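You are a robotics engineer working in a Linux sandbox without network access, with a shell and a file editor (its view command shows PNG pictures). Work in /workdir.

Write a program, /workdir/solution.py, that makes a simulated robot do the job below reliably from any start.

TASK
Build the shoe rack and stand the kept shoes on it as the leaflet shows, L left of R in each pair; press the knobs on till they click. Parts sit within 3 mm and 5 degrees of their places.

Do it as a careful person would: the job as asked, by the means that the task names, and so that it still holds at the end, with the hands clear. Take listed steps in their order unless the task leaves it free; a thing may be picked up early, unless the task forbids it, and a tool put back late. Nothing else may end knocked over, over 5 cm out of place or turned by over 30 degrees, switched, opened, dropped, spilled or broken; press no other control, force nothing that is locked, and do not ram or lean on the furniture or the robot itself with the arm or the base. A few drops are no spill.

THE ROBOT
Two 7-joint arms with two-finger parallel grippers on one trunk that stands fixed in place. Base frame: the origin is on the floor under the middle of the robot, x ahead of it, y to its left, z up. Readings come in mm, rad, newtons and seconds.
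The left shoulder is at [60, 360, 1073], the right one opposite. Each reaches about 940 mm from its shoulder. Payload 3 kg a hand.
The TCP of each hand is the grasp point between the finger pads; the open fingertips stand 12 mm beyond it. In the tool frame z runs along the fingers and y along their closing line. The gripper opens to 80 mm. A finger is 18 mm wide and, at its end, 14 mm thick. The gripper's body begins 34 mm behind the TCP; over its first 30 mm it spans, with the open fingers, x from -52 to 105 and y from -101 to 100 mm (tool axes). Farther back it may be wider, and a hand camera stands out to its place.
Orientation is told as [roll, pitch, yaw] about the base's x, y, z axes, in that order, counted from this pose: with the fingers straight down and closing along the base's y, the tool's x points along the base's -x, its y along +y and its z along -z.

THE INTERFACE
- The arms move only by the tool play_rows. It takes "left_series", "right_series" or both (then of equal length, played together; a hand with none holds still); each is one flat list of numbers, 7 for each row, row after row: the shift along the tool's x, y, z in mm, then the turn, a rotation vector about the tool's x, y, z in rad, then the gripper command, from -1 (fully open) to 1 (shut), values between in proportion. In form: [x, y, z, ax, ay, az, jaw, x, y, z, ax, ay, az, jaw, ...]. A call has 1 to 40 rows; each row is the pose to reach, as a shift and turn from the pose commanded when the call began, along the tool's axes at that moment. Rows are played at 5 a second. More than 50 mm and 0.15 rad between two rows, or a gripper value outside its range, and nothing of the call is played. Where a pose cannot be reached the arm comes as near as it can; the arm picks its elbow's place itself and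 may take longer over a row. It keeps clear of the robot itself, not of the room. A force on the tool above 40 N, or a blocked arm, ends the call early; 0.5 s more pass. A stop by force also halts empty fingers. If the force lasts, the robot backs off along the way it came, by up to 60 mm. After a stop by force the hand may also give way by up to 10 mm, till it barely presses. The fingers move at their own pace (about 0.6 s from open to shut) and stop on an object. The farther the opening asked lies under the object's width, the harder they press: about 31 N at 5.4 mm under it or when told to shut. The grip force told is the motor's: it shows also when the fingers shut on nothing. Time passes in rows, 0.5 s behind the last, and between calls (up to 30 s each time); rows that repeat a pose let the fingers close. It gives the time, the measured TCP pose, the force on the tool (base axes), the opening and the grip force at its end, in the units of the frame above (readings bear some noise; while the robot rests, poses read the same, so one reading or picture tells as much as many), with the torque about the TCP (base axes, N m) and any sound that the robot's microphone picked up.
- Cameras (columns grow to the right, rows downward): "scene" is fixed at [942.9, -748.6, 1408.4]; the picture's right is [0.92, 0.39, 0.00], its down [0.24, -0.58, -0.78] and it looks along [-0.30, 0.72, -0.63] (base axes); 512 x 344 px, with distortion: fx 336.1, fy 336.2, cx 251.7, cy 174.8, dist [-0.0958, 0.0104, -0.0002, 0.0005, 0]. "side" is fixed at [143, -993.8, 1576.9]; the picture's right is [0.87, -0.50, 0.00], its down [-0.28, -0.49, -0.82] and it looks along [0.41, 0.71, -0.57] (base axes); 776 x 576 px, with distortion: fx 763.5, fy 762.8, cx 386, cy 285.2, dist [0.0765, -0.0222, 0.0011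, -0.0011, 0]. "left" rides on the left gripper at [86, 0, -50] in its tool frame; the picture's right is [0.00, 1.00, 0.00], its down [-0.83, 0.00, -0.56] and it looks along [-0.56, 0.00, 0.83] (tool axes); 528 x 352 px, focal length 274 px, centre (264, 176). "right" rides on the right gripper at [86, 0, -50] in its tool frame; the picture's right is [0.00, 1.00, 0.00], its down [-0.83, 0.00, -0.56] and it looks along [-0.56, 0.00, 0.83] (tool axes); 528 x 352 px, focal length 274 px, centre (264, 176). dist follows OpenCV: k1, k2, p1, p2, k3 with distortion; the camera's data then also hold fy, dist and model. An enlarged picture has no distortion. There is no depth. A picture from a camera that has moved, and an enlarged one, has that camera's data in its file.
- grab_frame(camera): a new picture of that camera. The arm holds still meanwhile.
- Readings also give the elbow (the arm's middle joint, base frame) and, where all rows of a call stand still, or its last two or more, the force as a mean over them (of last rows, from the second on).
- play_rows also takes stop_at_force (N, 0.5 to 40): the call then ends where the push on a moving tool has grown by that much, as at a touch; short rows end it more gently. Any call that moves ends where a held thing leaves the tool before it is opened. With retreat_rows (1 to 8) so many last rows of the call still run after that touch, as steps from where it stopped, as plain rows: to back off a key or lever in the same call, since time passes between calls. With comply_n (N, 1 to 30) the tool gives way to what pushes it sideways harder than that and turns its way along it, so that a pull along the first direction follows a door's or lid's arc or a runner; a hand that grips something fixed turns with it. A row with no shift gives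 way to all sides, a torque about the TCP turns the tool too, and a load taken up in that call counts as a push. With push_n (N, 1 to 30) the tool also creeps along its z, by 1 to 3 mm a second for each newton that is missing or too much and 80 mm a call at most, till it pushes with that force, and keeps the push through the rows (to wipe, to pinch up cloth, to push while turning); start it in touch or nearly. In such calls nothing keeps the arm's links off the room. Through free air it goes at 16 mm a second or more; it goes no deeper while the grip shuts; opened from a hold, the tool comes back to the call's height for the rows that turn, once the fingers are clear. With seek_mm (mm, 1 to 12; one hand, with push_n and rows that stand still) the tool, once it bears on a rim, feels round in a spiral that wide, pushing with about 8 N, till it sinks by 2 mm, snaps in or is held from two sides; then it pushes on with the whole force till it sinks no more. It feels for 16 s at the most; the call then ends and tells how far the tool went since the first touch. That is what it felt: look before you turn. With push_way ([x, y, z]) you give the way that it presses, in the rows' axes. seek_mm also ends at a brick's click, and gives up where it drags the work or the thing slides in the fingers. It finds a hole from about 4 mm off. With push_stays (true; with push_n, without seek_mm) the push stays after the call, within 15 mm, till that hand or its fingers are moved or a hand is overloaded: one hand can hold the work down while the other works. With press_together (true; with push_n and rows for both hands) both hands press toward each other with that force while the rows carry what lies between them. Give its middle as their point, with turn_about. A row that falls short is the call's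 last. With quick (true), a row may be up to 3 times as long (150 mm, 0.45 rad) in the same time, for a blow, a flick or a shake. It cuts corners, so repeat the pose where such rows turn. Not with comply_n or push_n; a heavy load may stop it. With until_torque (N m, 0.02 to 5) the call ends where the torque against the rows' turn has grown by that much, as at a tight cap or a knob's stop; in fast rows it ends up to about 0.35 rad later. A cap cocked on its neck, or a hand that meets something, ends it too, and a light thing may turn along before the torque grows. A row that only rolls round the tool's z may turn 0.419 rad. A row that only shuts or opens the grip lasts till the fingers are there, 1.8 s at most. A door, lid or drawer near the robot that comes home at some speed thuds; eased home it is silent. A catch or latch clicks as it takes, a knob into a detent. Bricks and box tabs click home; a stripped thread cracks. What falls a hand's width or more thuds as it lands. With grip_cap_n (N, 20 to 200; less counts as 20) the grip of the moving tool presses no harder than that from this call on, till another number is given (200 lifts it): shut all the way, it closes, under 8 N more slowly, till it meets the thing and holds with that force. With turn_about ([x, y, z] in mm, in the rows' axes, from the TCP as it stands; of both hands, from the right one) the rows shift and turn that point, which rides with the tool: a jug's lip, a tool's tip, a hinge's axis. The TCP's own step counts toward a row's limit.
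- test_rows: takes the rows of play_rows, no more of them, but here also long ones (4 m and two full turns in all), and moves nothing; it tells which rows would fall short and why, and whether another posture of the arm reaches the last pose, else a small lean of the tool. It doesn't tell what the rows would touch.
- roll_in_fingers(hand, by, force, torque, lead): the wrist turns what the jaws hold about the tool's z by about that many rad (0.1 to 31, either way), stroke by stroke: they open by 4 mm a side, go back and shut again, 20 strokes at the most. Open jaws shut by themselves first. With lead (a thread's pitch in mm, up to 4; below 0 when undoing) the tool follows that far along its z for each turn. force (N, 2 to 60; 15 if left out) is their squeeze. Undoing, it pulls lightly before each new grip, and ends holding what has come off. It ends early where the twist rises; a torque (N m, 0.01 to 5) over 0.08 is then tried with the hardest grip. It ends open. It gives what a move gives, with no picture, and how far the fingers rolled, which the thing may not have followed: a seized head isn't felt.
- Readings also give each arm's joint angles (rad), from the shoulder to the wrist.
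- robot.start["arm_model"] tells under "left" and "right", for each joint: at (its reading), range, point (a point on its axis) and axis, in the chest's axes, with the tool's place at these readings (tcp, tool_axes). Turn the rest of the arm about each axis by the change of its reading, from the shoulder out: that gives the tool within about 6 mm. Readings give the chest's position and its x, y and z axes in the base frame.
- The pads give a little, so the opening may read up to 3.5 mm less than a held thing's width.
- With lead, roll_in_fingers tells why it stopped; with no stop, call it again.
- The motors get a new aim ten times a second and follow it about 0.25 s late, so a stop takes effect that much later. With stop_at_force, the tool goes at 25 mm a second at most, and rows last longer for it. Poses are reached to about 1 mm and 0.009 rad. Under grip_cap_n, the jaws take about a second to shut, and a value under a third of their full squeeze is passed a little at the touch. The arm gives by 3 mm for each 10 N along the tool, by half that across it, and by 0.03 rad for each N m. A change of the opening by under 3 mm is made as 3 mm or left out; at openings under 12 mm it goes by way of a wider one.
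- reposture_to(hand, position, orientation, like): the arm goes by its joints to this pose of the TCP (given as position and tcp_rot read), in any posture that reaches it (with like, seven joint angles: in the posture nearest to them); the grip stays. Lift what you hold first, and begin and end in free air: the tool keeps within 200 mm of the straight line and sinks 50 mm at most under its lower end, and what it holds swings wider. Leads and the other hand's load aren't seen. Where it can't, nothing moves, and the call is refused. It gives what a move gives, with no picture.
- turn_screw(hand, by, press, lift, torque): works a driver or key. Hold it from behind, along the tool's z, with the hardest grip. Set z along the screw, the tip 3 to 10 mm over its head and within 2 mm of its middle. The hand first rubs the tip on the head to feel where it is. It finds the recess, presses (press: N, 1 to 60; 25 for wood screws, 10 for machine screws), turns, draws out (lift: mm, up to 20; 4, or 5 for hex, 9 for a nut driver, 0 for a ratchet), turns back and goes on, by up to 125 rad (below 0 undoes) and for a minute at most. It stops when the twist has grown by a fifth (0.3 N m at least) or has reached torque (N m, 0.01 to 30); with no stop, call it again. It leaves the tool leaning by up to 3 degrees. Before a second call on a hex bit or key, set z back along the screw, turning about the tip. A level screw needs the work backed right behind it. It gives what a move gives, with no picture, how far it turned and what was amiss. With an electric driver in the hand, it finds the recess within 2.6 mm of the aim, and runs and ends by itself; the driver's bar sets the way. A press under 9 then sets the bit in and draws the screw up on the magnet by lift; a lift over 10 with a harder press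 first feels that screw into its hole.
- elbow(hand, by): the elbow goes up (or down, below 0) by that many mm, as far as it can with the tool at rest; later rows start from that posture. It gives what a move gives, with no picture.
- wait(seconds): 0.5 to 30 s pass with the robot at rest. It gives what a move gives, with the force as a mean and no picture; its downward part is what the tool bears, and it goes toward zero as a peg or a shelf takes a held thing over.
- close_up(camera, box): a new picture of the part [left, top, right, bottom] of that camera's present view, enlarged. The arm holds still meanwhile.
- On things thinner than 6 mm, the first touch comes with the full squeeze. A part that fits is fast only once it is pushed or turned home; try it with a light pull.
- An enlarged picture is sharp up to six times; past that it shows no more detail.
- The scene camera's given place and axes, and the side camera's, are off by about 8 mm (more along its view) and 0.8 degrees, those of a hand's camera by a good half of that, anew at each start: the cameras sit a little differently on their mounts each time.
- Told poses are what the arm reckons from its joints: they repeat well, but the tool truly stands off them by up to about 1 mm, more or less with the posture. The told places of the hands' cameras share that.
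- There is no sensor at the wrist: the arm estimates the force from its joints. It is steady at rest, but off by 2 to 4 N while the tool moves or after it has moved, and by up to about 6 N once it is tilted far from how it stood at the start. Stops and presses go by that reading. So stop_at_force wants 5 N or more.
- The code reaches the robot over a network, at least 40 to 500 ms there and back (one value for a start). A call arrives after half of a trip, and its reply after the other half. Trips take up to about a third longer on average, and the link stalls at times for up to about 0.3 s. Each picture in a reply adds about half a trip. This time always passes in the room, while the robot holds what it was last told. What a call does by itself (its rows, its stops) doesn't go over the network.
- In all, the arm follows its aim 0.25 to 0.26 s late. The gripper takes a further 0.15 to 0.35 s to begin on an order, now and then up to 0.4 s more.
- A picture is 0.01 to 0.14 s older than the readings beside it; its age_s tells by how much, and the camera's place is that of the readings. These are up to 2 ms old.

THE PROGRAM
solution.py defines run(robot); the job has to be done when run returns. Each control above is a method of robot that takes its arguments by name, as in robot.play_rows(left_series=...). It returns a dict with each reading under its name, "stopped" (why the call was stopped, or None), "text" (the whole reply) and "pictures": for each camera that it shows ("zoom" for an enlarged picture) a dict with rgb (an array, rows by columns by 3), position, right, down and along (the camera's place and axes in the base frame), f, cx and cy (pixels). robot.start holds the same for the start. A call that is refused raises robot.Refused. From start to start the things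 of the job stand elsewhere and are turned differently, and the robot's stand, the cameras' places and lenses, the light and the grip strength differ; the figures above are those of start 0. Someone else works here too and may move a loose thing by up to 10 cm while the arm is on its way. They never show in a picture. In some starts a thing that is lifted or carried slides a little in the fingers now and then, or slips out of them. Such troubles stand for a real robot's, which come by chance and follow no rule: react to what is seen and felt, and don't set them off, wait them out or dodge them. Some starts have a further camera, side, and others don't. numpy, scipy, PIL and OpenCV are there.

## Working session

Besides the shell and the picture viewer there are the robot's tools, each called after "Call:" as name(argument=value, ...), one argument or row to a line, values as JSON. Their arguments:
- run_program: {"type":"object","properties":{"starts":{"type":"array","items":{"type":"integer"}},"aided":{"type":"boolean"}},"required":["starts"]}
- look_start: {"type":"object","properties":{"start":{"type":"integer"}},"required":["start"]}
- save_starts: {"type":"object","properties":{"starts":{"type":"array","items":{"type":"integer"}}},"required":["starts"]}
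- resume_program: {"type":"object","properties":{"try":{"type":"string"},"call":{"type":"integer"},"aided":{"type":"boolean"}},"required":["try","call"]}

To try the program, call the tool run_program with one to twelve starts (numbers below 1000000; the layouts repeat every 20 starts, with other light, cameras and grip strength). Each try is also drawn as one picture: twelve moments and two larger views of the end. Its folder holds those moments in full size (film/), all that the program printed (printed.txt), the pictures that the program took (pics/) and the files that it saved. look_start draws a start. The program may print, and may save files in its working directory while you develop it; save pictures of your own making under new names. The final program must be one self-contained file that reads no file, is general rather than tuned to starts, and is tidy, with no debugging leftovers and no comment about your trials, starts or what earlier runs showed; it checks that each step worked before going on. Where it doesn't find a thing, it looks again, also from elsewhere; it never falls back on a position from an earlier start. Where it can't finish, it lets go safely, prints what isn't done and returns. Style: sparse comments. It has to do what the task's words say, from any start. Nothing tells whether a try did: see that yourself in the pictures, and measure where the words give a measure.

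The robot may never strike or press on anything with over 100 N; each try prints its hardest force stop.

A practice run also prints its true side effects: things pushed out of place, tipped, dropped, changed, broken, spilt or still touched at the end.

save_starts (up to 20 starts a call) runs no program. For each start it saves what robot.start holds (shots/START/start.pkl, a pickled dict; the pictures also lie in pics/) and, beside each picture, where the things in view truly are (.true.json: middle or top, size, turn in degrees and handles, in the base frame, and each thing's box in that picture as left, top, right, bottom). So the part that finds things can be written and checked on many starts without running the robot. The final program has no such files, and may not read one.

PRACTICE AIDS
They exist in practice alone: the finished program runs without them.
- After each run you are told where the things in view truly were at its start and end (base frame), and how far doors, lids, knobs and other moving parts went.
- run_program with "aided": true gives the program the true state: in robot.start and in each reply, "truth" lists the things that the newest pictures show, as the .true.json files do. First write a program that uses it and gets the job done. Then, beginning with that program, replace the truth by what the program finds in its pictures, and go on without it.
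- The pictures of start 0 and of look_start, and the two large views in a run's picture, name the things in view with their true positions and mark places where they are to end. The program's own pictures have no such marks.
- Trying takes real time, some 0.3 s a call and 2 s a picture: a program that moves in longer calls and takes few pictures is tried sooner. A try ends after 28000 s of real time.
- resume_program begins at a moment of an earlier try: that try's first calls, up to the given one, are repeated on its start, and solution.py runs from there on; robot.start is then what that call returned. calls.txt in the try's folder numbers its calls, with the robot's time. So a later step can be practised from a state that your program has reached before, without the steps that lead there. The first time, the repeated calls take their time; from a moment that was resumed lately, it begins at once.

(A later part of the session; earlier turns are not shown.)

```bash
cd /workdir && cat src/2see.py
```

```text
# ---------------------------------------------------------------- things

# How far a fit may stray from what is expected: mm along x, y, z and degrees about them
RESTING = (20, 20, 0.3, 0.1, 0.1, 15)


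def box(xs, ys, zs):
    return np.sort(np.transpose([xs, ys, zs]).astype(float), axis=0)


def peaks(score, radius, count):
    """Indices of the highest separate maxima."""
    score = score.copy()
    for _ in range(count):
        i, j = np.unravel_index(score.argmax(), score.shape)
        yield i, j
        score[max(i - radius, 0):i + radius, max(j - radius, 0):j + radius] = -np.inf


class Thing:
    """A part or a shoe, with the pose in which it was last seen.

    grip is where the fingers take it, in one of the directions grip_yaws, and width what they then read.
    It looks the same when turned by one of its spins, and sinks by its entry when it is fitted.
    """
    contrast, least_share = 0.025, 0.7
    spins, entry = [0], 0.0

    def __init__(self):
        self.pose = None

    def __str__(self):
        return self.kind

    def bounds(self):
        return corners(*zip(np.min(self.boxes, (0, 1)), np.max(self.boxes, (0, 1))))

    def surface(self):
        return np.vstack([corners(*(np.linspace(a, b, int((b - a) / 14) + 2) for a, b in solid.T))
                          for solid in self.boxes])

    def hides(self, pose, eye, points):
        eye, points = put(inv(pose), eye), put(inv(pose), points)
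        length = norm(points - eye, axis=1)
        rays = (points - eye + 1e-7) / length[:, None]
        times = (np.array(self.boxes)[:, :, None] - eye) / rays
        enter, leave = times.min(1).max(-1), times.max(1).min(-1)
        return ((enter < leave) & (leave > 0) & (enter < length - 4)).any(0)

    def gap(self, pose, points):
        """Its distance from the nearest of the points, or from the table."""
        solids, local = np.array(self.boxes), put(inv(pose), points)
        local = local[((local > self.bounds[0] - 30) & (local < self.bounds[-1] + 30)).all(1)]
        outside = np.maximum(solids[:, :1] - local, local - solids[:, 1:]).max(-1)
        lowest = (solids * pose[2, :3]).min(1).sum(1).min() + pose[2, 3]
        return min(outside.min(initial=30), lowest - TABLE - 4)

    def image(self, view):
        """The picture, worked so that this kind of thing stands out."""
        if self.kind not in view.images:
            view.images[self.kind] = self.enhance(view)
        return view.images[self.kind]

    def measure(self, views, pose, spread=RESTING):
        return fit(pose, {self: np.eye(4)}, views, spread)

    def holds(self, pitch):
        """The poses of a tool that holds it, in its own frame."""
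        return [turn(yaw=spin) @ hand(self.grip, yaw, pitch) for spin in self.spins for yaw in self.grip_yaws]


class Hand(Thing):
    """A gripper with its camera, in the tool frame."""

    def __init__(self, opening):
        super().__init__()
        self.boxes = [box((-22, 22), (-101, 101), (-100, -34)), box((-52, -21), (-25, 25), (-90, -40)),
                      box((72, 113), (-25, 25), (-80, -36)), box((20, 90), (-10, 10), (-105, -55)),
                      box((-55, 50), (-55, 55), (-200, -90))]
        for side, (inner, outer, z) in itertools.product((1, -1), (
                (0, 15, (2, 12)), (0, 17, (-5, 2)), (8, 20, (-9, -5)), (10, 23, (-13, -9)), (12, 28, (-34, -13)))):
            self.boxes.append(box((-9, 9), side * (opening / 2 + np.array([inner, outer])), z))

    def comes_down(self, pose, points, room):
        """Whether it can come straight down to a pose and keep that far from the points."""
        return all(self.gap(shift(z=z) @ pose, points) > room + z / 30 for z in range(0, 200, 25))


class Frame(Thing):
    """A slatted frame; the origin is the middle of its top and y runs along the slats."""
    CORNERS = np.array([(68, -147, 0), (68, 147, 0), (-68, -147, 0), (-68, 147, 0)], float)
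    SLATS = -12.5
    contrast, floor = 0.06, TABLE
    boxes = [box((-83, 83), (-159, 159), (-22, -13.5)),
             *(box((74 * s, 83 * s), (-159, 159), (-22, -0.5)) for s in (1, -1)),
             *(box((-83, 83), (134 * s, 159 * s), (-22, -0.5)) for s in (1, -1))]

    def enhance(self, view):
        return np.log(view.grey + 30)

    def gaps(self):
        return np.vstack([edge((s * x, -127, self.SLATS), (s * x, 127, self.SLATS), (s * way, 0, 0), 24)
                          for s in (1, -1) for x, way in ((12, -1), (17, 1), (41, -1), (46, 1))])

    def edges(self, view, pose):
        return np.vstack([self.gaps, *(self.hole + np.r_[corner, np.zeros(7)] for corner in self.CORNERS)])

    def guesses(self, view, floor):
        step, z = 3.0, floor + self.height
        origin = view.on_plane(view.centre, z) - [480, 480, 9]
        cells = np.arange(320) * step
        pixels = view.pixels(origin + np.stack([*np.meshgrid(cells, cells, indexing="ij"), np.zeros((320, 320))], -1))
        flat = sample(self.image(view), pixels)
        dark = np.minimum(cv2.morphologyEx(flat, cv2.MORPH_BLACKHAT, np.ones((7, 7))), 0.6) * view.shows(pixels)
        x, y = abs(np.mgrid[-62:63, -62:63] * step)
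        pattern = (abs(abs(x - 29) - 14.5) < 3) * (y < 134) + 3.0 * (np.hypot(x - 68, y - 147) < 7)
        within = (x < 80) & (y < 157)
        pattern = np.float32(within * (pattern - pattern[within].mean()))
        yaws = np.arange(-90, 90, 2.5)
        scores = np.array([cv2.filter2D(dark, -1, cv2.warpAffine(
            pattern, cv2.getRotationMatrix2D((62, 62), yaw, 1), (125, 125))) for yaw in yaws])
        for i, j in peaks(scores.max(0), 45, 3):
            yield shift(origin[0] + i * step, origin[1] + j * step, z) @ turn(yaw=yaws[scores[:, i, j].argmax()])


class Base(Frame):
    kind, height = "base", 34.0
    hole = np.vstack([edge((*(7 * u + 4.5 * u[::-1]), -1.5), (*(7 * u - 4.5 * u[::-1]), -1.5), (*u, 0), 8)
                      for u in np.array([(1, 0), (0, 1), (-1, 0), (0, -1)])])


class Shelf(Frame):
    kind, height = "shelf", 22.0
    grip, grip_yaws, width, spins, entry = (-79, 0, 1), [-90], 10.0, [0, 180], 32.5
    hole = np.c_[ring(5.85, -0.5, 32), np.roll(ring(1, 0, 32), 8, 0), ring(1, 0, 32), np.ones(32)]


class Post(Thing):
    """The origin is at the shoulder over the square tenon; z runs up to the round dowel."""
    kind, contrast, floor = "post", 0.015, TABLE + 22
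    grip, grip_yaws, width, spins, entry = (0, 0, 107), [0], 17.5, range(0, 360, 90), 16.0
    BODY, TIP = 105.0, 137.5
    boxes = [box((-6, 6), (-6, 6), (-16, 0)), box((-9, 9), (-9, 9), (0, BODY)), box((-5, 5), (-5, 5), (BODY, TIP))]

    def enhance(self, view):
        return view.rgb.min(2) / (view.rgb[..., 0] + 30)

    def edges(self, view, pose):
        """The outline of the white body, whose edges are rounded."""
        eye, axes, rounding = put(inv(pose), at(view.camera)), np.eye(3), 1.0
        half = np.array([9, 9, self.BODY / 2]) - rounding
        edges = [np.zeros((0, 10))]
        for k, a, b in itertools.product(range(3), (1, -1), (1, -1)):
            first, second = a * axes[k - 1], b * axes[k - 2]
            middle = half * (first + second) + [0, 0, self.BODY / 2]
            out = np.cross(axes[k], middle - eye)
            out *= np.sign(out @ (first + second)) / norm(out)
            if min(out @ first, out @ second) >= 0:
                middle, span = middle + rounding * out, axes[k] * (half - 1.5)
                edges.append(edge(middle - span, middle + span, -out, 24 if k == 2 else 10))
        return np.vstack(edges)

    def guesses(self, view, floor):
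        cells = np.arange(-330, 331, 3.0)
        feet = view.on_plane(view.centre, floor) + corners(cells, cells, [0])
        aside = np.cross(feet - at(view.camera), [0, 0, 1])
        aside *= 18 / (norm(aside, axis=1, keepdims=True) + 1e-9)

        def pale(heights, offset=0.0):
            return np.array([sample(self.image(view), view.pixels(feet + offset + [0, 0, z])) for z in heights])

        heights = np.linspace(0, 90, 7)
        body = pale(heights)
        score = np.minimum(body - np.maximum(pale(heights, aside), pale(heights, -aside)), 0.15).mean(0)
        score += 0.5 * np.minimum(body.min(0) - pale((116, 124, 132)).max(0), 0.15)
        score[~view.shows(view.pixels(feet)) | ~view.shows(view.pixels(feet + [0, 0, 125]))] = -1
        for i, j in peaks(score.reshape(len(cells), -1), 8, 6):
            if score[i * len(cells) + j] > 0.05:
                yield rigid(feet[i * len(cells) + j])


class Coloured(Thing):
    """A thing known by its colour and by its shape, which is a stack of rings."""
    floor = TABLE + 4
    # hue, how far it may stray, least saturation, and the mix of red, green and blue that shows the outline best
    COLOURS = {"boot": (263, 32, 0.28, (0.0, -1.1, 1.0)), "strap shoe": (1, 11, 0.42, (1.0, -1.4, 0.3)),
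               "trainer": (26, 12, 0.56, (1.0, -1.2, 0.0)), "knob": (138, 35, 0.22, (-1.0, 2.0, -1.0))}

    def enhance(self, view):
        return view.rgb @ np.float32(self.COLOURS[self.kind][3]) / (cv2.GaussianBlur(view.grey, (0, 0), 8) + 40)

    def mask(self, view):
        hue, stray, least, _ = self.COLOURS[self.kind]
        h, s, v = cv2.split(cv2.cvtColor(view.rgb / 255, cv2.COLOR_RGB2HSV))
        strong = np.clip((s * v / (v + 0.02) - least) / 0.1 + 0.5, 0, 1)
        return np.float32(strong * (abs(wrap(h - hue)) < stray) * (1 - view.fingers))

    def silhouette(self, view, pose):
        world = put(pose, self.rings)
        return view.cover(np.r_[a, b] for a, b in zip(world, world[1:]))

    def edges(self, view, pose):
        seen = put(view.inverse @ pose, self.rings)
        flat = seen[..., :2] / np.maximum(seen[..., 2:], 10)
        low, zoom = flat.min((0, 1)), 400 / np.ptp(flat, axis=(0, 1)).max()
        cells = (flat - low) * zoom
        mask = fill((401, 401), np.concatenate([cells[1:], cells[:-1]], 1))
        outline = max(cv2.findContours(mask, cv2.RETR_EXTERNAL, cv2.CHAIN_APPROX_NONE)[0], key=len)[:, 0]
        along = (np.roll(outline, -6, 0) - np.roll(outline, 6, 0))[::12] / 12
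        outline = outline[::12]
        depth = seen.reshape(-1, 3)[KDTree(cells.reshape(-1, 2)).query(outline)[1], 2:]
        back = inv(pose) @ view.camera
        ones = np.ones(len(outline))
        return np.c_[put(back, np.c_[outline / zoom + low, ones] * depth), along @ back[:3, :2].T,
                     along[:, ::-1] * [1, -1] @ back[:3, :2].T, ones]

    def pattern(self, view, pose):
        return self.silhouette(view, pose)

    def guesses(self, view, floor):
        mask = self.mask(view)
        middle = self.bounds.mean(0)
        size = np.ptp(self.bounds, axis=0)[1] * view.scale(view.on_plane(view.centre, floor))
        for _ in range(self.tries):
            _, density, _, pixel = cv2.minMaxLoc(cv2.GaussianBlur(mask, (0, 0), size / 3))
            if density < 0.25:
                break
            place = view.on_plane(pixel, floor + middle[2]) - [0, 0, middle[2]]
            fits = [self.slide(view, mask, rigid(place) @ turn(yaw=yaw)) for yaw in self.yaws]
            score, pose = self.slide(view, mask, max(fits, key=lambda fit: fit[0])[1])
            if score > 0.4:
                yield pose
                mask *= 1 - cv2.dilate(self.silhouette(view, pose), np.ones((5, 5), np.uint8))
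            else:
                cv2.circle(mask, pixel, int(size / 2), 0, -1)

    def slide(self, view, mask, pose):
        """Shifts the pose to where the thing best covers a mask."""
        middle = put(pose, self.bounds.mean(0))
        pixel, scale = view.pixels(middle), view.scale(middle)
        shape = self.pattern(view, pose)
        band = cv2.dilate(shape, np.ones((3, 3), np.uint8), iterations=int(6 * scale) + 1)
        if shape.sum() < 30:
            return 0.0, pose
        x, y, w, h = cv2.boundingRect(band)
        play = int(0.4 * np.ptp(self.bounds) * scale)
        near = np.pad(mask, play)[y:y + h + 2 * play, x:x + w + 2 * play]
        weights = np.float32(2.0 * shape - band)[y:y + h, x:x + w] / int(shape.sum())
        _, score, _, corner = cv2.minMaxLoc(cv2.matchTemplate(np.float32(near), weights, cv2.TM_CCORR))
        return score, rigid(view.on_plane(pixel + corner - play, middle[2]) - middle) @ pose


class Knob(Coloured):
    """The origin is the middle of its underside."""
    kind, yaws, tries = "knob", [0], 8
    grip, grip_yaws, width, spins, entry = (0, 0, 20), [0], 23.5, range(0, 360, 30), 10.0
    boxes = [box((-11.5, 11.5), (-11.5, 11.5), (0, 25))]
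    rings = np.array([ring(r, z, 72) for r, z in
                      ((11.2, 0), (11.2, 4), (11.2, 8), (11.2, 12), (12.1, 14.5), (12.1, 17.5),
                       (11.6, 20.2), (10.4, 22.3), (8.0, 23.9), (4.3, 24.8))])


class Shoe(Coloured):
    """The origin is the middle of the sole, the toe lies along x; side is 1 for L and -1 for R."""
    yaws, tries, least_share = range(0, 360, 15), 4, 0.5
    GRIPS = {"boot": ((-33, 0, 80), [90, -90], 48.0), "strap shoe": ((-25, 0, 38), [0, 180], 37.0),
             "trainer": ((-27, 0, 42), [0, 180], 36.0)}
    LETTERS = [[(6, 4), (6, 29), (24, 29)],
               [(5, 30), (5, 5), (18, 5), (22, 8), (22, 14), (18, 18), (5, 18), (16, 18), (23, 30)]]
    # Slices of a left upper: height, heel end, toe end, half width at either end, bend, roundness, rise of the ends
    SLICES = {
        "boot": [(11.5, -64.3, 63.7, 20.1, 27.6, 3.5, 0.44, 2.0),
                 (18.9, -63.4, 64.5, 20.1, 27.0, 3.6, 0.59, 1.4),
                 (27.2, -62.8, 61.3, 20.5, 21.8, 3.1, 0.64, -0.5),
                 (35.6, -63.7, 34.7, 21.4, 16.8, 0.2, 0.59, -1.5),
                 (46.7, -62.9, 11.7, 20.2, 17.3, -2.2, 0.81, -1.6),
                 (59.7, -61.6, -3.2, 19.9, 19.5, -2.7, 0.95, -0.6),
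                 (73.1, -61.4, -8.5, 19.7, 19.9, -3.3, 0.98, -0.0),
                 (76.9, -63.7, -8.2, 22.6, 24.9, -4.2, 0.97, 0.2),
                 (80.0, -62.2, -6.9, 21.3, 23.1, -3.7, 0.94, 0.6)],
        "strap shoe": [(9.0, -65.1, 64.5, 18.8, 25.7, 3.9, 0.48, 3.6),
                       (17.1, -63.6, 63.2, 18.5, 28.4, 3.1, 0.78, 3.4),
                       (24.9, -62.9, 52.1, 17.8, 24.6, 1.3, 0.75, 0.6),
                       (31.2, -63.0, 27.4, 17.8, 18.8, -1.5, 0.67, 1.3),
                       (39.5, -63.7, 1.6, 17.3, 19.4, -4.8, 0.47, 5.3)],
        "trainer": [(11.2, -65.0, 64.3, 17.6, 24.8, 3.4, 0.47, 5.5),
                    (19.9, -64.0, 63.1, 16.8, 23.4, 3.5, 0.54, 3.0),
                    (27.0, -63.6, 52.7, 17.4, 19.9, 1.4, 0.63, -0.2),
                    (35.5, -64.3, 27.4, 18.5, 15.6, -0.8, 0.55, -0.5),
                    (46.4, -62.8, 2.2, 17.3, 20.1, -4.1, 0.46, 8.7)],
    }

    def __init__(self, kind, side=0):
        super().__init__()
        self.kind, self.side = kind, side
        self.grip, self.grip_yaws, self.width = self.GRIPS[kind]
        collar = self.rings[-1].max(0)
        self.boxes = [box((-66, 0), (-collar[1], collar[1]), (0, collar[2])), box((0, 66), (-26, 26), (0, 33))]

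    def __str__(self):
        return f"{self.kind} {'L' if self.side > 0 else 'R'}"

    @property
    def rings(self):
        slices = np.array(self.SLICES[self.kind])
        steps = np.arange(0, len(slices) - 0.99, 1 / 3)
        z, heel, toe, back, front, bend, power, rise = (
            np.interp(steps, np.arange(len(slices)), column)[:, None] for column in slices.T)
        a = np.linspace(0, 2 * np.pi, 120, endpoint=False) + 0.02
        s = np.sign(np.cos(a)) * abs(np.cos(a)) ** power
        t = (s + 1) / 2
        y = (back + (front - back) * t * t * (3 - 2 * t)) * np.sin(a) - self.side * bend * t ** 3
        return np.stack([heel + (toe - heel) * t, y, z + rise * s ** 4], -1)

    def surface(self):
        rings = self.rings[::3, ::4]
        return np.r_[rings[0] * [1.04, 1.04, 0], rings.reshape(-1, 3)]

    def pattern(self, view, pose):
        collar = self.rings[-1]
        bare = [0.8 * collar + 0.2 * collar.mean(0)]
        if self.kind == "trainer":
            bare.append(np.r_[corners([10], (-13, 13), [48]), corners([32], (-9, 9), [37])])
        return self.silhouette(view, pose) & (1 - view.cover(put(pose, points) for points in bare))

    def read_tag(self, view, pose):
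        """How much more the letter on the heel looks like an L than an R; 0 where none is seen."""
        y, z = np.meshgrid(np.arange(11, -11, -0.5), np.arange(40, 16, -0.5))
        pixels = view.pixels(put(pose, np.stack([0 * y - 66.5, y, z], -1)))
        eye = put(inv(pose), at(view.camera)) - [-66.5, 0, 28]
        if eye[0] > -0.3 * norm(eye) or not view.shows(pixels).all():
            return 0.0
        scores = []
        for stroke in self.LETTERS:
            letter = cv2.polylines(np.ones((34, 28), np.float32), [np.int32(stroke)], False, 0, 2)
            scores.append(cv2.matchTemplate(sample(view.rgb[..., 1], pixels), cv2.GaussianBlur(letter, (0, 0), 1),
                                            cv2.TM_CCOEFF_NORMED).max())
        return scores[0] - scores[1] if max(scores) > 0.6 else 0.0

    def measure(self, views, pose, spread=RESTING):
        """Also settles which foot it is for, by its shape and its tag."""
        fits = {}
        for self.side in (1, -1):
            fits[self.side] = super().measure(views, pose, spread)
        best = max(fits.values(), key=lambda result: result[1])[0]
        self.side = 1 if fits[1][1] - fits[-1][1] + sum(self.read_tag(view, best) for view in views) > 0 else -1
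        return fits[self.side]


def fit(prior, parts, views, spread, reach=8.0):
    """Fits things that move as one, each given with its place in a frame, to pictures.

    Returns the frame's pose and the share of the edges in sight that were found there.
    """
    pose = prior
    for reach in (reach, 0.7 * reach, 0.3 * reach, 1.2):
        matches, shown = [], 0
        for view, (thing, offset) in itertools.product(views, parts.items()):
            edges = thing.edges(view, pose @ offset)
            edges = edges[view.shows(view.pixels(put(pose @ offset, edges[:, :3])))]
            for other, place in {**view.scene, **{part: pose @ parts[part] for part in parts}}.items():
                if len(edges) and (other is not thing or isinstance(thing, Frame)):
                    edges = edges[~other.hides(place, at(view.camera), put(pose @ offset, edges[:, :3]))]
            if len(edges):
                scale = view.scale(put(pose @ offset, edges[:, :3].mean(0)))
                found = find_edges(view, thing.image(view), pose @ offset, edges,
                                   max(reach * scale, 2.5), thing.contrast)
                matches.append((view, offset, found, np.clip(scale, 1.0, 4.0)))
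                shown += len(edges)
        if sum(len(found[0]) for _, _, found, _ in matches) < 10:
            return prior, 0.0

        def misfit(trial):
            return np.concatenate([edge_misfit(view, trial @ offset, found) / scale
                                   for view, offset, found, scale in matches])

        pose = adjust(pose, misfit, reach / 3, prior, spread)
    return pose, (abs(misfit(pose)) < 1).sum() / shown
```

```bash
cd /workdir && cat src/3job.py; cat dev/dbg.py dev/mk.sh
```

```text
# ---------------------------------------------------------------- the job

TOP = Post.BODY + Shelf.height
APPROACH, RELEASE = 16.0, 7.0
IN_HAND = (4, 0.3, 2, 0.5, 4, 1)
Plan = collections.namedtuple("Plan", "arm hold spin")


def leaflet():
    """The things in the leaflet's order, each with its place counted from the top of the base."""
    def shoes(kind, y, z):
        return [(Shoe(kind, side), shift(0, y + 31.5 * side, z + Frame.SLATS)) for side in (1, -1)]

    return [*shoes("boot", 0, 0),
            *((Post(), rigid(corner)) for corner in Frame.CORNERS),
            (Shelf(), shift(z=TOP)),
            *((Knob(), rigid(corner) @ shift(z=TOP + 0.5)) for corner in Frame.CORNERS),
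            *shoes("strap shoe", 67, TOP),
            *shoes("trainer", -67, TOP)]


class Job:
    def __init__(self, robot):
        self.robot = robot
        self.arms = self.left, self.right = Arm(robot, "left"), Arm(robot, "right")
        self.base = Base()
        self.places = dict(leaflet())
        self.built = {self.base: np.eye(4)}
        self.loose = []
        self.held = self.holder = None

    # ------------------------------------------------------------ moving about

    def scene(self):
        things = [*self.built, *self.loose]
        return {thing: thing.pose for thing in things if thing.pose is not None and thing is not self.held}

    def obstacles(self, but=None):
        return np.vstack([np.zeros((0, 3)), *(put(pose, thing.surface)
                                              for thing, pose in self.scene().items() if thing is not but)])

    def travel(self, arm, goal, opening=None):
        """Takes the hand up, over everything and down to a goal, or as near as it reaches."""
        points, solids = self.obstacles(), {Hand(OPEN if opening else arm.width): np.eye(4)}
        if arm is self.holder:
            solids[self.held] = self.in_hand
        goal = arm.within_reach(goal)
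        hang = max(-put(goal @ offset, solid.bounds)[:, 2].min() + goal[2, 3] for solid, offset in solids.items())
        height = max(arm.aim[2, 3], goal[2, 3])
        if norm((at(goal) - at(arm.aim))[:2]) > 60:
            height = max(height, TABLE + 110 + hang)
        while True:
            up, over = (arm.within_reach(at_height(pose, height)) for pose in (arm.aim, goal))
            gaps = [min(solid.gap(pose @ offset, points) for solid, offset in solids.items())
                    for pose in arm.between(up, over, 20)]
            if min(gaps) > 14 or height > 1080:
                break
            height += 15
        way = [pose for pose, end in ((up, arm.aim), (over, goal)) if apart(pose, end)[0] > 2]
        arm.go(*way, goal, pace=30 if arm is self.holder else 45, opening=opening)

    def hover(self, arm, pose):
        """Takes the open hand to a pose for looking, or as much higher as it needs to be."""
        points = self.obstacles()
        while not Hand(OPEN).comes_down(arm.within_reach(pose), points, 10):
            pose = shift(z=15) @ pose
        self.travel(arm, pose, OPEN)

    def park(self, arm):
        rest = hand((400, 390 if arm is self.left else -500, 1080))
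        if apart(arm.aim, rest)[0] > 30:
            self.travel(arm, rest)

    def make_way(self, arm):
        self.park(self.right if arm is self.left else self.left)

    # ------------------------------------------------------------ looking

    def look(self, arm, points=None, margin=0.12):
        view = arm.look(points, margin)
        view.scene = self.scene()
        view.scene.update({Hand(other.width): other.pose for other in self.arms if other is not arm})
        if self.held:
            view.scene[self.held] = self.holder.pose @ self.in_hand
        return view

    def notice(self, arm, view, like):
        """Renews what is known of the loose things of one kind, as far as the picture shows."""
        def middle(thing, pose):
            return view.pixels(put(pose, thing.bounds.mean(0))[None])

        stale = [thing for thing in self.loose if thing.kind == like.kind and view.shows(middle(thing, thing.pose))[0]]
        self.loose = [thing for thing in self.loose if thing not in stale]
        view.scene = {thing: pose for thing, pose in view.scene.items() if thing not in stale}
        for guess in like.guesses(view, like.floor):
            taken = view.cover(put(pose, thing.bounds) for thing, pose in self.scene().items() if thing.kind == like.kind)
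            if sample(taken, middle(like, guess))[0]:
                continue
            thing = copy.copy(like)
            closer = self.look(arm, put(guess, like.bounds), 0.05) if isinstance(like, (Shoe, Frame)) else view
            thing.pose, share = thing.measure([closer], guess)
            if share > thing.least_share:
                self.loose.append(thing)

    def lookouts(self, like):
        """Where to look for a kind of thing: beside the base, then all over the table."""
        if self.base.pose is not None:
            x, y, _ = at(self.base.pose)
            yield {Shoe: (self.right, hand((x - 150, y - 310, 1080), 0, 10)),
                   Post: (self.left, hand((x - 110, y + 90, 1080), 30, 5)),
                   Shelf: (self.left, hand((x - 140, y + 370, 1100), 0, 10)),
                   Knob: (self.left, hand((x - 200, y + 30, 1040), 0, 10)),
                   Base: (self.left, hand((x - 120, y + 30, 1100), 0, 10))}[type(like)]
        for y, x in itertools.product((170, 400, -80, -400), (520, 400, 680)):
            yield self.left if y > 0 else self.right, hand((x, y, 1100), 0, 10)

    def search(self, like):
        """Takes pictures from one lookout after the other."""
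        for arm, pose in self.lookouts(like):
            self.make_way(arm)
            self.travel(arm, pose, None if arm is self.holder else OPEN)
            yield arm, self.look(arm)

    def measure_rack(self, views, prior=None, spread=(20, 20, 1, 0.15, 0.15, 10), reach=8.0):
        pose, share = fit(level(at_height(self.base.pose, TABLE + Base.height)) if prior is None else prior,
                          self.built, views, spread, reach)
        if share > Base.least_share:
            for thing, place in self.built.items():
                thing.pose = pose @ place
        return share > Base.least_share

    def spot_rack(self, arm, view):
        """Finds the rack in a picture, wherever it stands now."""
        if self.base.pose is not None and self.measure_rack([view]):
            return True
        frame, place = [part for part in self.built.items() if isinstance(part[0], Frame)][-1]
        for guess in frame.guesses(view, TABLE + Base.height + place[2, 3] - frame.height):
            closer = self.look(arm, put(guess, frame.bounds), 0.03)
            seen, share = frame.measure([closer], guess, (20, 20, 15, 0.1, 0.1, 10))
            if share > 0.6 and abs(seen[2, 3] - guess[2, 3]) < 6 and self.measure_rack([closer], guess @ inv(place)):
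                return True
        return False

    def find_rack(self):
        if not any(self.spot_rack(arm, view) for arm, view in self.search(self.base)):
            raise Trouble("the rack's base is not in sight")

    def watch_rack(self, arm):
        """Looks down on the rack to see where it stands now."""
        for back in (40, 130):
            self.travel(arm, at_height(level(self.base.pose) @ hand((-back, 0, 0)), 1060))
            if self.spot_rack(arm, self.look(arm)):
                return
        self.find_rack()
        self.make_way(arm)

    def find(self, wanted):
        """Gives a thing of the leaflet the pose of the nearest loose one of its kind."""
        kinds = [Shoe(kind) for kind in Shoe.GRIPS] if isinstance(wanted, Shoe) else [wanted]
        for arm, view in self.search(wanted):
            for like in kinds:
                self.notice(arm, view, like)
            found = [thing for thing in self.loose if str(thing) == str(wanted)]
            if found:
                goal = put(self.base.pose, at(self.places[wanted]))
                nearest = min(found, key=lambda thing: thing.pose[0, 3] if isinstance(thing, Post)
                              else abs(thing.pose[1, 3] - goal[1]))
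                self.loose[self.loose.index(nearest)] = wanted
                wanted.pose = nearest.pose
                return
        raise Trouble(f"no {wanted} is in sight")

    # ------------------------------------------------------------ choosing a grip

    def plan(self, thing, goal, arms=None):
        """The easiest grip that reaches both the thing and its goal, clear of all else."""
        def strain(arm, pose):
            stretch, twist = arm.stretch(shift(z=40) @ pose if pose[2, 3] > 860 else pose), abs(arm.twist(pose))
            if stretch > 705 or twist > 150:
                return np.inf
            return max(stretch - 670, 0) / 2 + stretch / 40 + max(twist - 60, 0) / 8 + twist / 50

        options = []
        for arm, pitch in itertools.product(arms or self.arms, (0, -7, -14, -20, 10)):
            for hold in thing.holds(pitch):
                cost = strain(arm, thing.pose @ hold) + abs(pitch)
                if cost < np.inf:
                    options += [(cost + strain(arm, goal @ turn(yaw=spin) @ hold), Plan(arm, hold, turn(yaw=spin)))
                                for spin in thing.spins]
        points = self.obstacles(but=thing)
        wide, narrow = Hand(thing.width + APPROACH), Hand(thing.width + RELEASE)
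        for cost, plan in sorted(options, key=lambda option: option[0]):
            if (cost < np.inf and wide.comes_down(thing.pose @ plan.hold, points, 2)
                    and narrow.comes_down(goal @ plan.spin @ plan.hold, points, 0)):
                return plan
        return None

    # ------------------------------------------------------------ taking

    def lose(self, thing, why):
        self.loose.remove(thing)
        thing.pose = None
        raise Trouble(why)

    def take(self, thing, plan):
        arm, hold, _ = plan
        name, views = str(thing), []
        self.make_way(arm)
        clear = put(thing.pose, thing.bounds)[:, 2].max() - (thing.pose @ hold)[2, 3] + 30
        for back, up in ((70, 70), (0, 0)):
            grasp = level(thing.pose) @ hold
            self.hover(arm, rigid([0, 0, clear + up] - back * level(grasp @ DOWN)[:3, 0]) @ grasp)
            views.append(self.look(arm, put(thing.pose, thing.bounds), 0.1))
            seen = copy.copy(thing)
            views[-1].scene.pop(thing)
            pose, share = seen.measure(views, level(thing.pose))
            if share < thing.least_share or str(seen) != name:
                self.lose(thing, f"the {name} is not where it was")
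            thing.pose = moved_to(thing.pose, at(pose)) if isinstance(thing, Knob) else level(pose)
        grasp = thing.pose @ hold
        arm.jaws(thing.width + APPROACH)
        self.travel(arm, shift(z=clear - 10) @ grasp)
        if arm.feel(grasp, 8, 5) and arm.pose[2, 3] > grasp[2, 3] + 3:
            arm.go(shift(z=clear) @ grasp)
            self.lose(thing, f"the fingers met something over the {name}")
        arm.jaws(0)
        if abs(arm.width - thing.width) > 0.25 * thing.width:
            arm.jaws(thing.width + APPROACH)
            arm.go(shift(z=clear) @ grasp)
            self.lose(thing, f"the fingers missed the {name}")
        self.held, self.holder, self.in_hand = thing, arm, inv(arm.pose) @ thing.pose
        self.in_hand[1, 3] = inv(hold)[1, 3]
        self.measure_held()
        arm.go(shift(z=30) @ arm.aim, pace=8)

    def measure_held(self, views=None, spread=IN_HAND):
        """Sees how the held thing sits in the fingers now."""
        arm, thing = self.holder, self.held
        views = views or [self.look(arm, put(arm.pose @ self.in_hand, thing.bounds), 0.15)]
        tool, share = fit(arm.pose, {thing: self.in_hand}, views, spread)
        if isinstance(thing, Shoe):
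            return
        if share < 0.3:
            raise Trouble(f"the {thing} does not sit in the fingers as it should")
        self.in_hand = inv(arm.pose) @ tool @ self.in_hand

    def let_go(self):
        arm, thing = self.holder, self.held
        thing.pose = arm.pose @ self.in_hand
        self.held = self.holder = None
        arm.jaws(thing.width + RELEASE)
        arm.go(arm.within_reach(shift(z=55) @ arm.aim), pace=15)

    # ------------------------------------------------------------ fitting

    def tool_for(self, place, above=0.0):
        """The tool pose that has the held thing so far above a place on the rack."""
        return shift(z=above) @ level(self.base.pose @ place) @ inv(self.in_hand)

    def lower(self, place, force):
        """Lowers the held thing till it bears; returns how far it then stands above its place."""
        arm, seat = self.holder, self.tool_for(place)
        arm.feel(at_height(arm.aim, seat[2, 3] - 3), force)
        return arm.pose[2, 3] - seat[2, 3]

    def line_up(self, place):
        """Brings a post over its socket, or a knob over its dowel."""
        arm, thing = self.holder, self.held
        self.watch_rack(arm)
        self.travel(arm, self.tool_for(place, thing.entry + 25))
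        view = self.look(arm, put(self.base.pose @ place, corners((-22, 22), (-22, 22), (0, 10))))
        self.measure_held()
        view.scene[thing] = arm.pose @ self.in_hand
        self.measure_rack([view], self.base.pose, (2, 2, 0.2, 0.02, 0.02, 0.1), 3.0)
        arm.go(self.tool_for(place, thing.entry + 3), pace=12)

    def fit_post(self, place):
        self.line_up(place)
        if self.lower(place, 8) > 2.5:
            self.holder.go(shift(z=25) @ self.holder.aim, pace=8)
            raise Trouble("the post did not go into its socket")
        self.let_go()

    def fit_knob(self, place):
        arm = self.holder
        self.line_up(place)
        self.lower(place, 8)
        arm.play([arm.aim] * 10, push_n=25, push_way=(-arm.aim[2, :3]).tolist())
        if not arm.reply.get("heard"):
            arm.go(shift(z=25) @ arm.aim, pace=8)
            raise Trouble("the knob did not click")
        self.let_go()

    def fit_shelf(self, place):
        arm, shelf = self.holder, self.held
        high = shelf.entry + 35
        beside = self.tool_for(shift(-70, 230) @ place, high) @ self.in_hand
        self.travel(arm, moved_to(arm.aim @ self.in_hand, at(beside)) @ inv(self.in_hand))
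        self.travel(arm, beside @ inv(self.in_hand))
        self.travel(self.right, at_height(level(self.base.pose) @ hand((0, -195, 0), 90), 1100), OPEN)

        def corner_views(pose, heights):
            return [self.look(self.right, put(pose, corner + corners((-25, 25), (-25, 25), heights)))
                    for corner in Frame.CORNERS[:3]]

        if not self.spot_rack(self.right, self.look(self.right)):
            raise Trouble("the rack is not where it was")
        self.measure_rack(corner_views(self.base.pose, (0, Post.TIP)))
        for above in (high, shelf.entry + 8):
            arm.go(self.tool_for(place, above), pace=25)
            self.measure_held([self.look(self.right), *corner_views(self.base.pose @ shift(z=TOP + above), [0])],
                              (4, 2, 2, 2, 2, 1))
        arm.go(self.tool_for(place, shelf.entry + 3), pace=8)
        self.look(self.right)
        if self.lower(place, 8) > 3:
            arm.go(self.tool_for(place, high), pace=8)
            raise Trouble("the shelf did not go down on the posts")
        self.look(self.right)
        self.let_go()
        self.park(self.right)

    def stand_shoe(self, place):
        arm = self.holder
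        self.watch_rack(arm)
        self.travel(arm, self.tool_for(place, 30))
        self.measure_held()
        arm.go(self.tool_for(place, 16), pace=10)
        if self.lower(place, 5) > 5:
            arm.go(self.tool_for(place, 30), pace=8)
            raise Trouble("the shoe met something over its place")
        self.let_go()

    def inspect(self, arm, thing):
        """Looks whether a thing sits in its place; if so, it counts as part of the rack."""
        place = self.places[thing]
        self.hover(arm, at_height(level(self.base.pose) @ hand((-40, place[1, 3] / 2, 0)), thing.pose[2, 3] + 170))
        view = self.look(arm)
        if not self.spot_rack(arm, view):
            self.watch_rack(arm)
        goal = self.base.pose @ place
        closer = self.look(arm, put(goal, thing.bounds))
        thing.pose, share = fit(goal, {thing: np.eye(4)}, [closer], RESTING if isinstance(thing, Shoe) else (2, 2, 5, 2, 2, 3))
        distance, angle = apart(thing.pose, goal)
        if share < thing.least_share or distance > 2.5 or angle > 3:
            print("off", thing, share, distance, angle)
        self.loose.remove(thing)
        self.built[thing] = place

    def install(self, thing):
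        place = self.places[thing]
        if self.held is None:
            if thing.pose is None:
                self.find(thing)
            self.way = self.plan(thing, self.base.pose @ place)
            if self.way is None:
                raise Trouble(f"no grip takes the {thing} to its place")
            self.take(thing, self.way)
        arm = self.holder
        fitting = {Post: self.fit_post, Shelf: self.fit_shelf, Knob: self.fit_knob, Shoe: self.stand_shoe}
        fitting[type(thing)](place @ self.way.spin)
        self.inspect(arm, thing)

    def run(self):
        for arm in self.arms:
            arm.go(hand((520, 230 * arm.side, 1100), 0, 10))
            arm.calibrate()
        if not self.spot_rack(self.left, self.look(self.left)):
            self.find_rack()
        for thing in self.places:
            for attempt in range(3):
                try:
                    self.install(thing)
                    break
                except Trouble as trouble:
                    print(trouble)
                    if self.held and abs(self.holder.width - self.held.width) > 6:
                        return
            else:
                return


def run(robot):
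    Job(robot).run()


# DEBUG
import pickle as _pk, sys as _sys, builtins as _bi
np.set_printoptions(precision=1,suppress=True,linewidth=170)
_N=[0]; _TR=[None]; _SPY=[None]; _JOB=[None]; _LOG=open('log.txt','w')
def _log(*a): _bi.print(f'{_SPY[0].n:4d}',*a,file=_LOG,flush=True)
def print(*a): _log('PRINT',*a); _bi.print(*a)
def _who(d=2):
    f=_sys._getframe(d); o=[]
    while f and len(o)<2:
        n=f.f_code.co_name
        if not n.startswith(('<','_')) and n not in('look','measure','install','run','play','call'): o.append(n)
        f=f.f_back
    return '-'.join(o[::-1])
def _sc(d): return [(str(t) if not isinstance(t,Hand) else 'hand',p) for t,p in d.items()]
_vi=View.__init__
def _vinit(self,picture,mount,width):
    _vi(self,picture,mount,width); _N[0]+=1; self.n=_N[0]; tag=_who()
    d={k:v for k,v in picture.items() if k!='rgb'}; d.update(mount=mount,width=width,truth=_TR[0]); self.truth=_TR[0]
    _pk.dump(d,open(f'v{_N[0]:03d}_{tag}.pk','wb')); cv2.imwrite(f'v{_N[0]:03d}_{tag}.png',np.asarray(picture['rgb'])[:,:,::-1])
View.__init__=_vinit
_fit=fit; _FITS=[]
def _cmp(thing,pose,views):
    c=put(pose,thing.bounds.mean(0)*[0,0,1]); T=[t for v in views[-1:] for t in v.truth or [] if t['name'].endswith(thing.kind)]
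    if not T: return ''
    t=min(T,key=lambda t:norm(c-t['centre'])); per={'post':90,'knob':1e-3,'base':180,'shelf':180}.get(thing.kind,360)
    a=(heading(pose)-t['yaw']-(0 if thing.kind=='shelf' else 90)+per/2)%per-per/2
    dz=pose[2,3]-t['foot_top_z'][0] if isinstance(thing,Shoe) else c[2]-t['centre'][2]-(6 if thing.kind=='base' else 0)
    return f"err {(c-t['centre'])[:2]} z {dz:.1f} yaw {a:.1f} tilt {lean(pose):.1f}/{t['tilt']}"
def fit(prior,parts,views,spread,*a,**k):
    p,s=_fit(prior,parts,views,spread,*a,**k); t=next(iter(parts)); d=inv(prior)@p
    _FITS.append(dict(who=_who(),prior=prior,parts=_sc(parts),views=[(v.n,_sc(v.scene)) for v in views],spread=spread,a=a,k=k,pose=p,share=s))
    _log(f'fit{len(_FITS)-1}',_who(),t,[v.n for v in views],f's{s:.2f}',at(d),np.degrees(rotvec(d)),_cmp(t,p@parts[t],views))
    return p,s
class _Spy:
    def __init__(s,r): s._r=r; s.start=r.start; s.Refused=r.Refused; s.n=0; _TR[0]=r.start.get('truth'); _SPY[0]=s
    def __getattr__(s,k):
        def call(**kw):
            r=getattr(s._r,k)(**kw); s.n+=1
            if r.get('pictures'): _TR[0]=r.get('truth')
            if k=='play_rows':
                n='left' if 'left_series' in kw else 'right'; w=_who()
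                if r['stopped'] or r.get('heard') or len(kw)>1 or (w.endswith('jaws') and kw[n+'_series'][-1]>.9):
                    _log(w,n,r[n+'_position'],np.degrees(r[n+'_tcp_rot']).round(),'F',r[n+'_wrist_force'],'w',r[n+'_gripper_width'],r[n+'_finger_force'],(r['stopped'] or '')[:90],r.get('heard') or '',f"t{r['time_s']:.0f}")
            return r
        return call
_run=run
def run(robot):
    try: _run(_Spy(robot))
    finally: _pk.dump(_FITS,open('fits.pkk','wb'))
#!/bin/sh
cd /workdir; cat src/[0-9]*.py > solution.py; for f in "$@"; do cat dev/$f.py >> solution.py; done; python -m py_compile solution.py && rm -rf __pycache__
```

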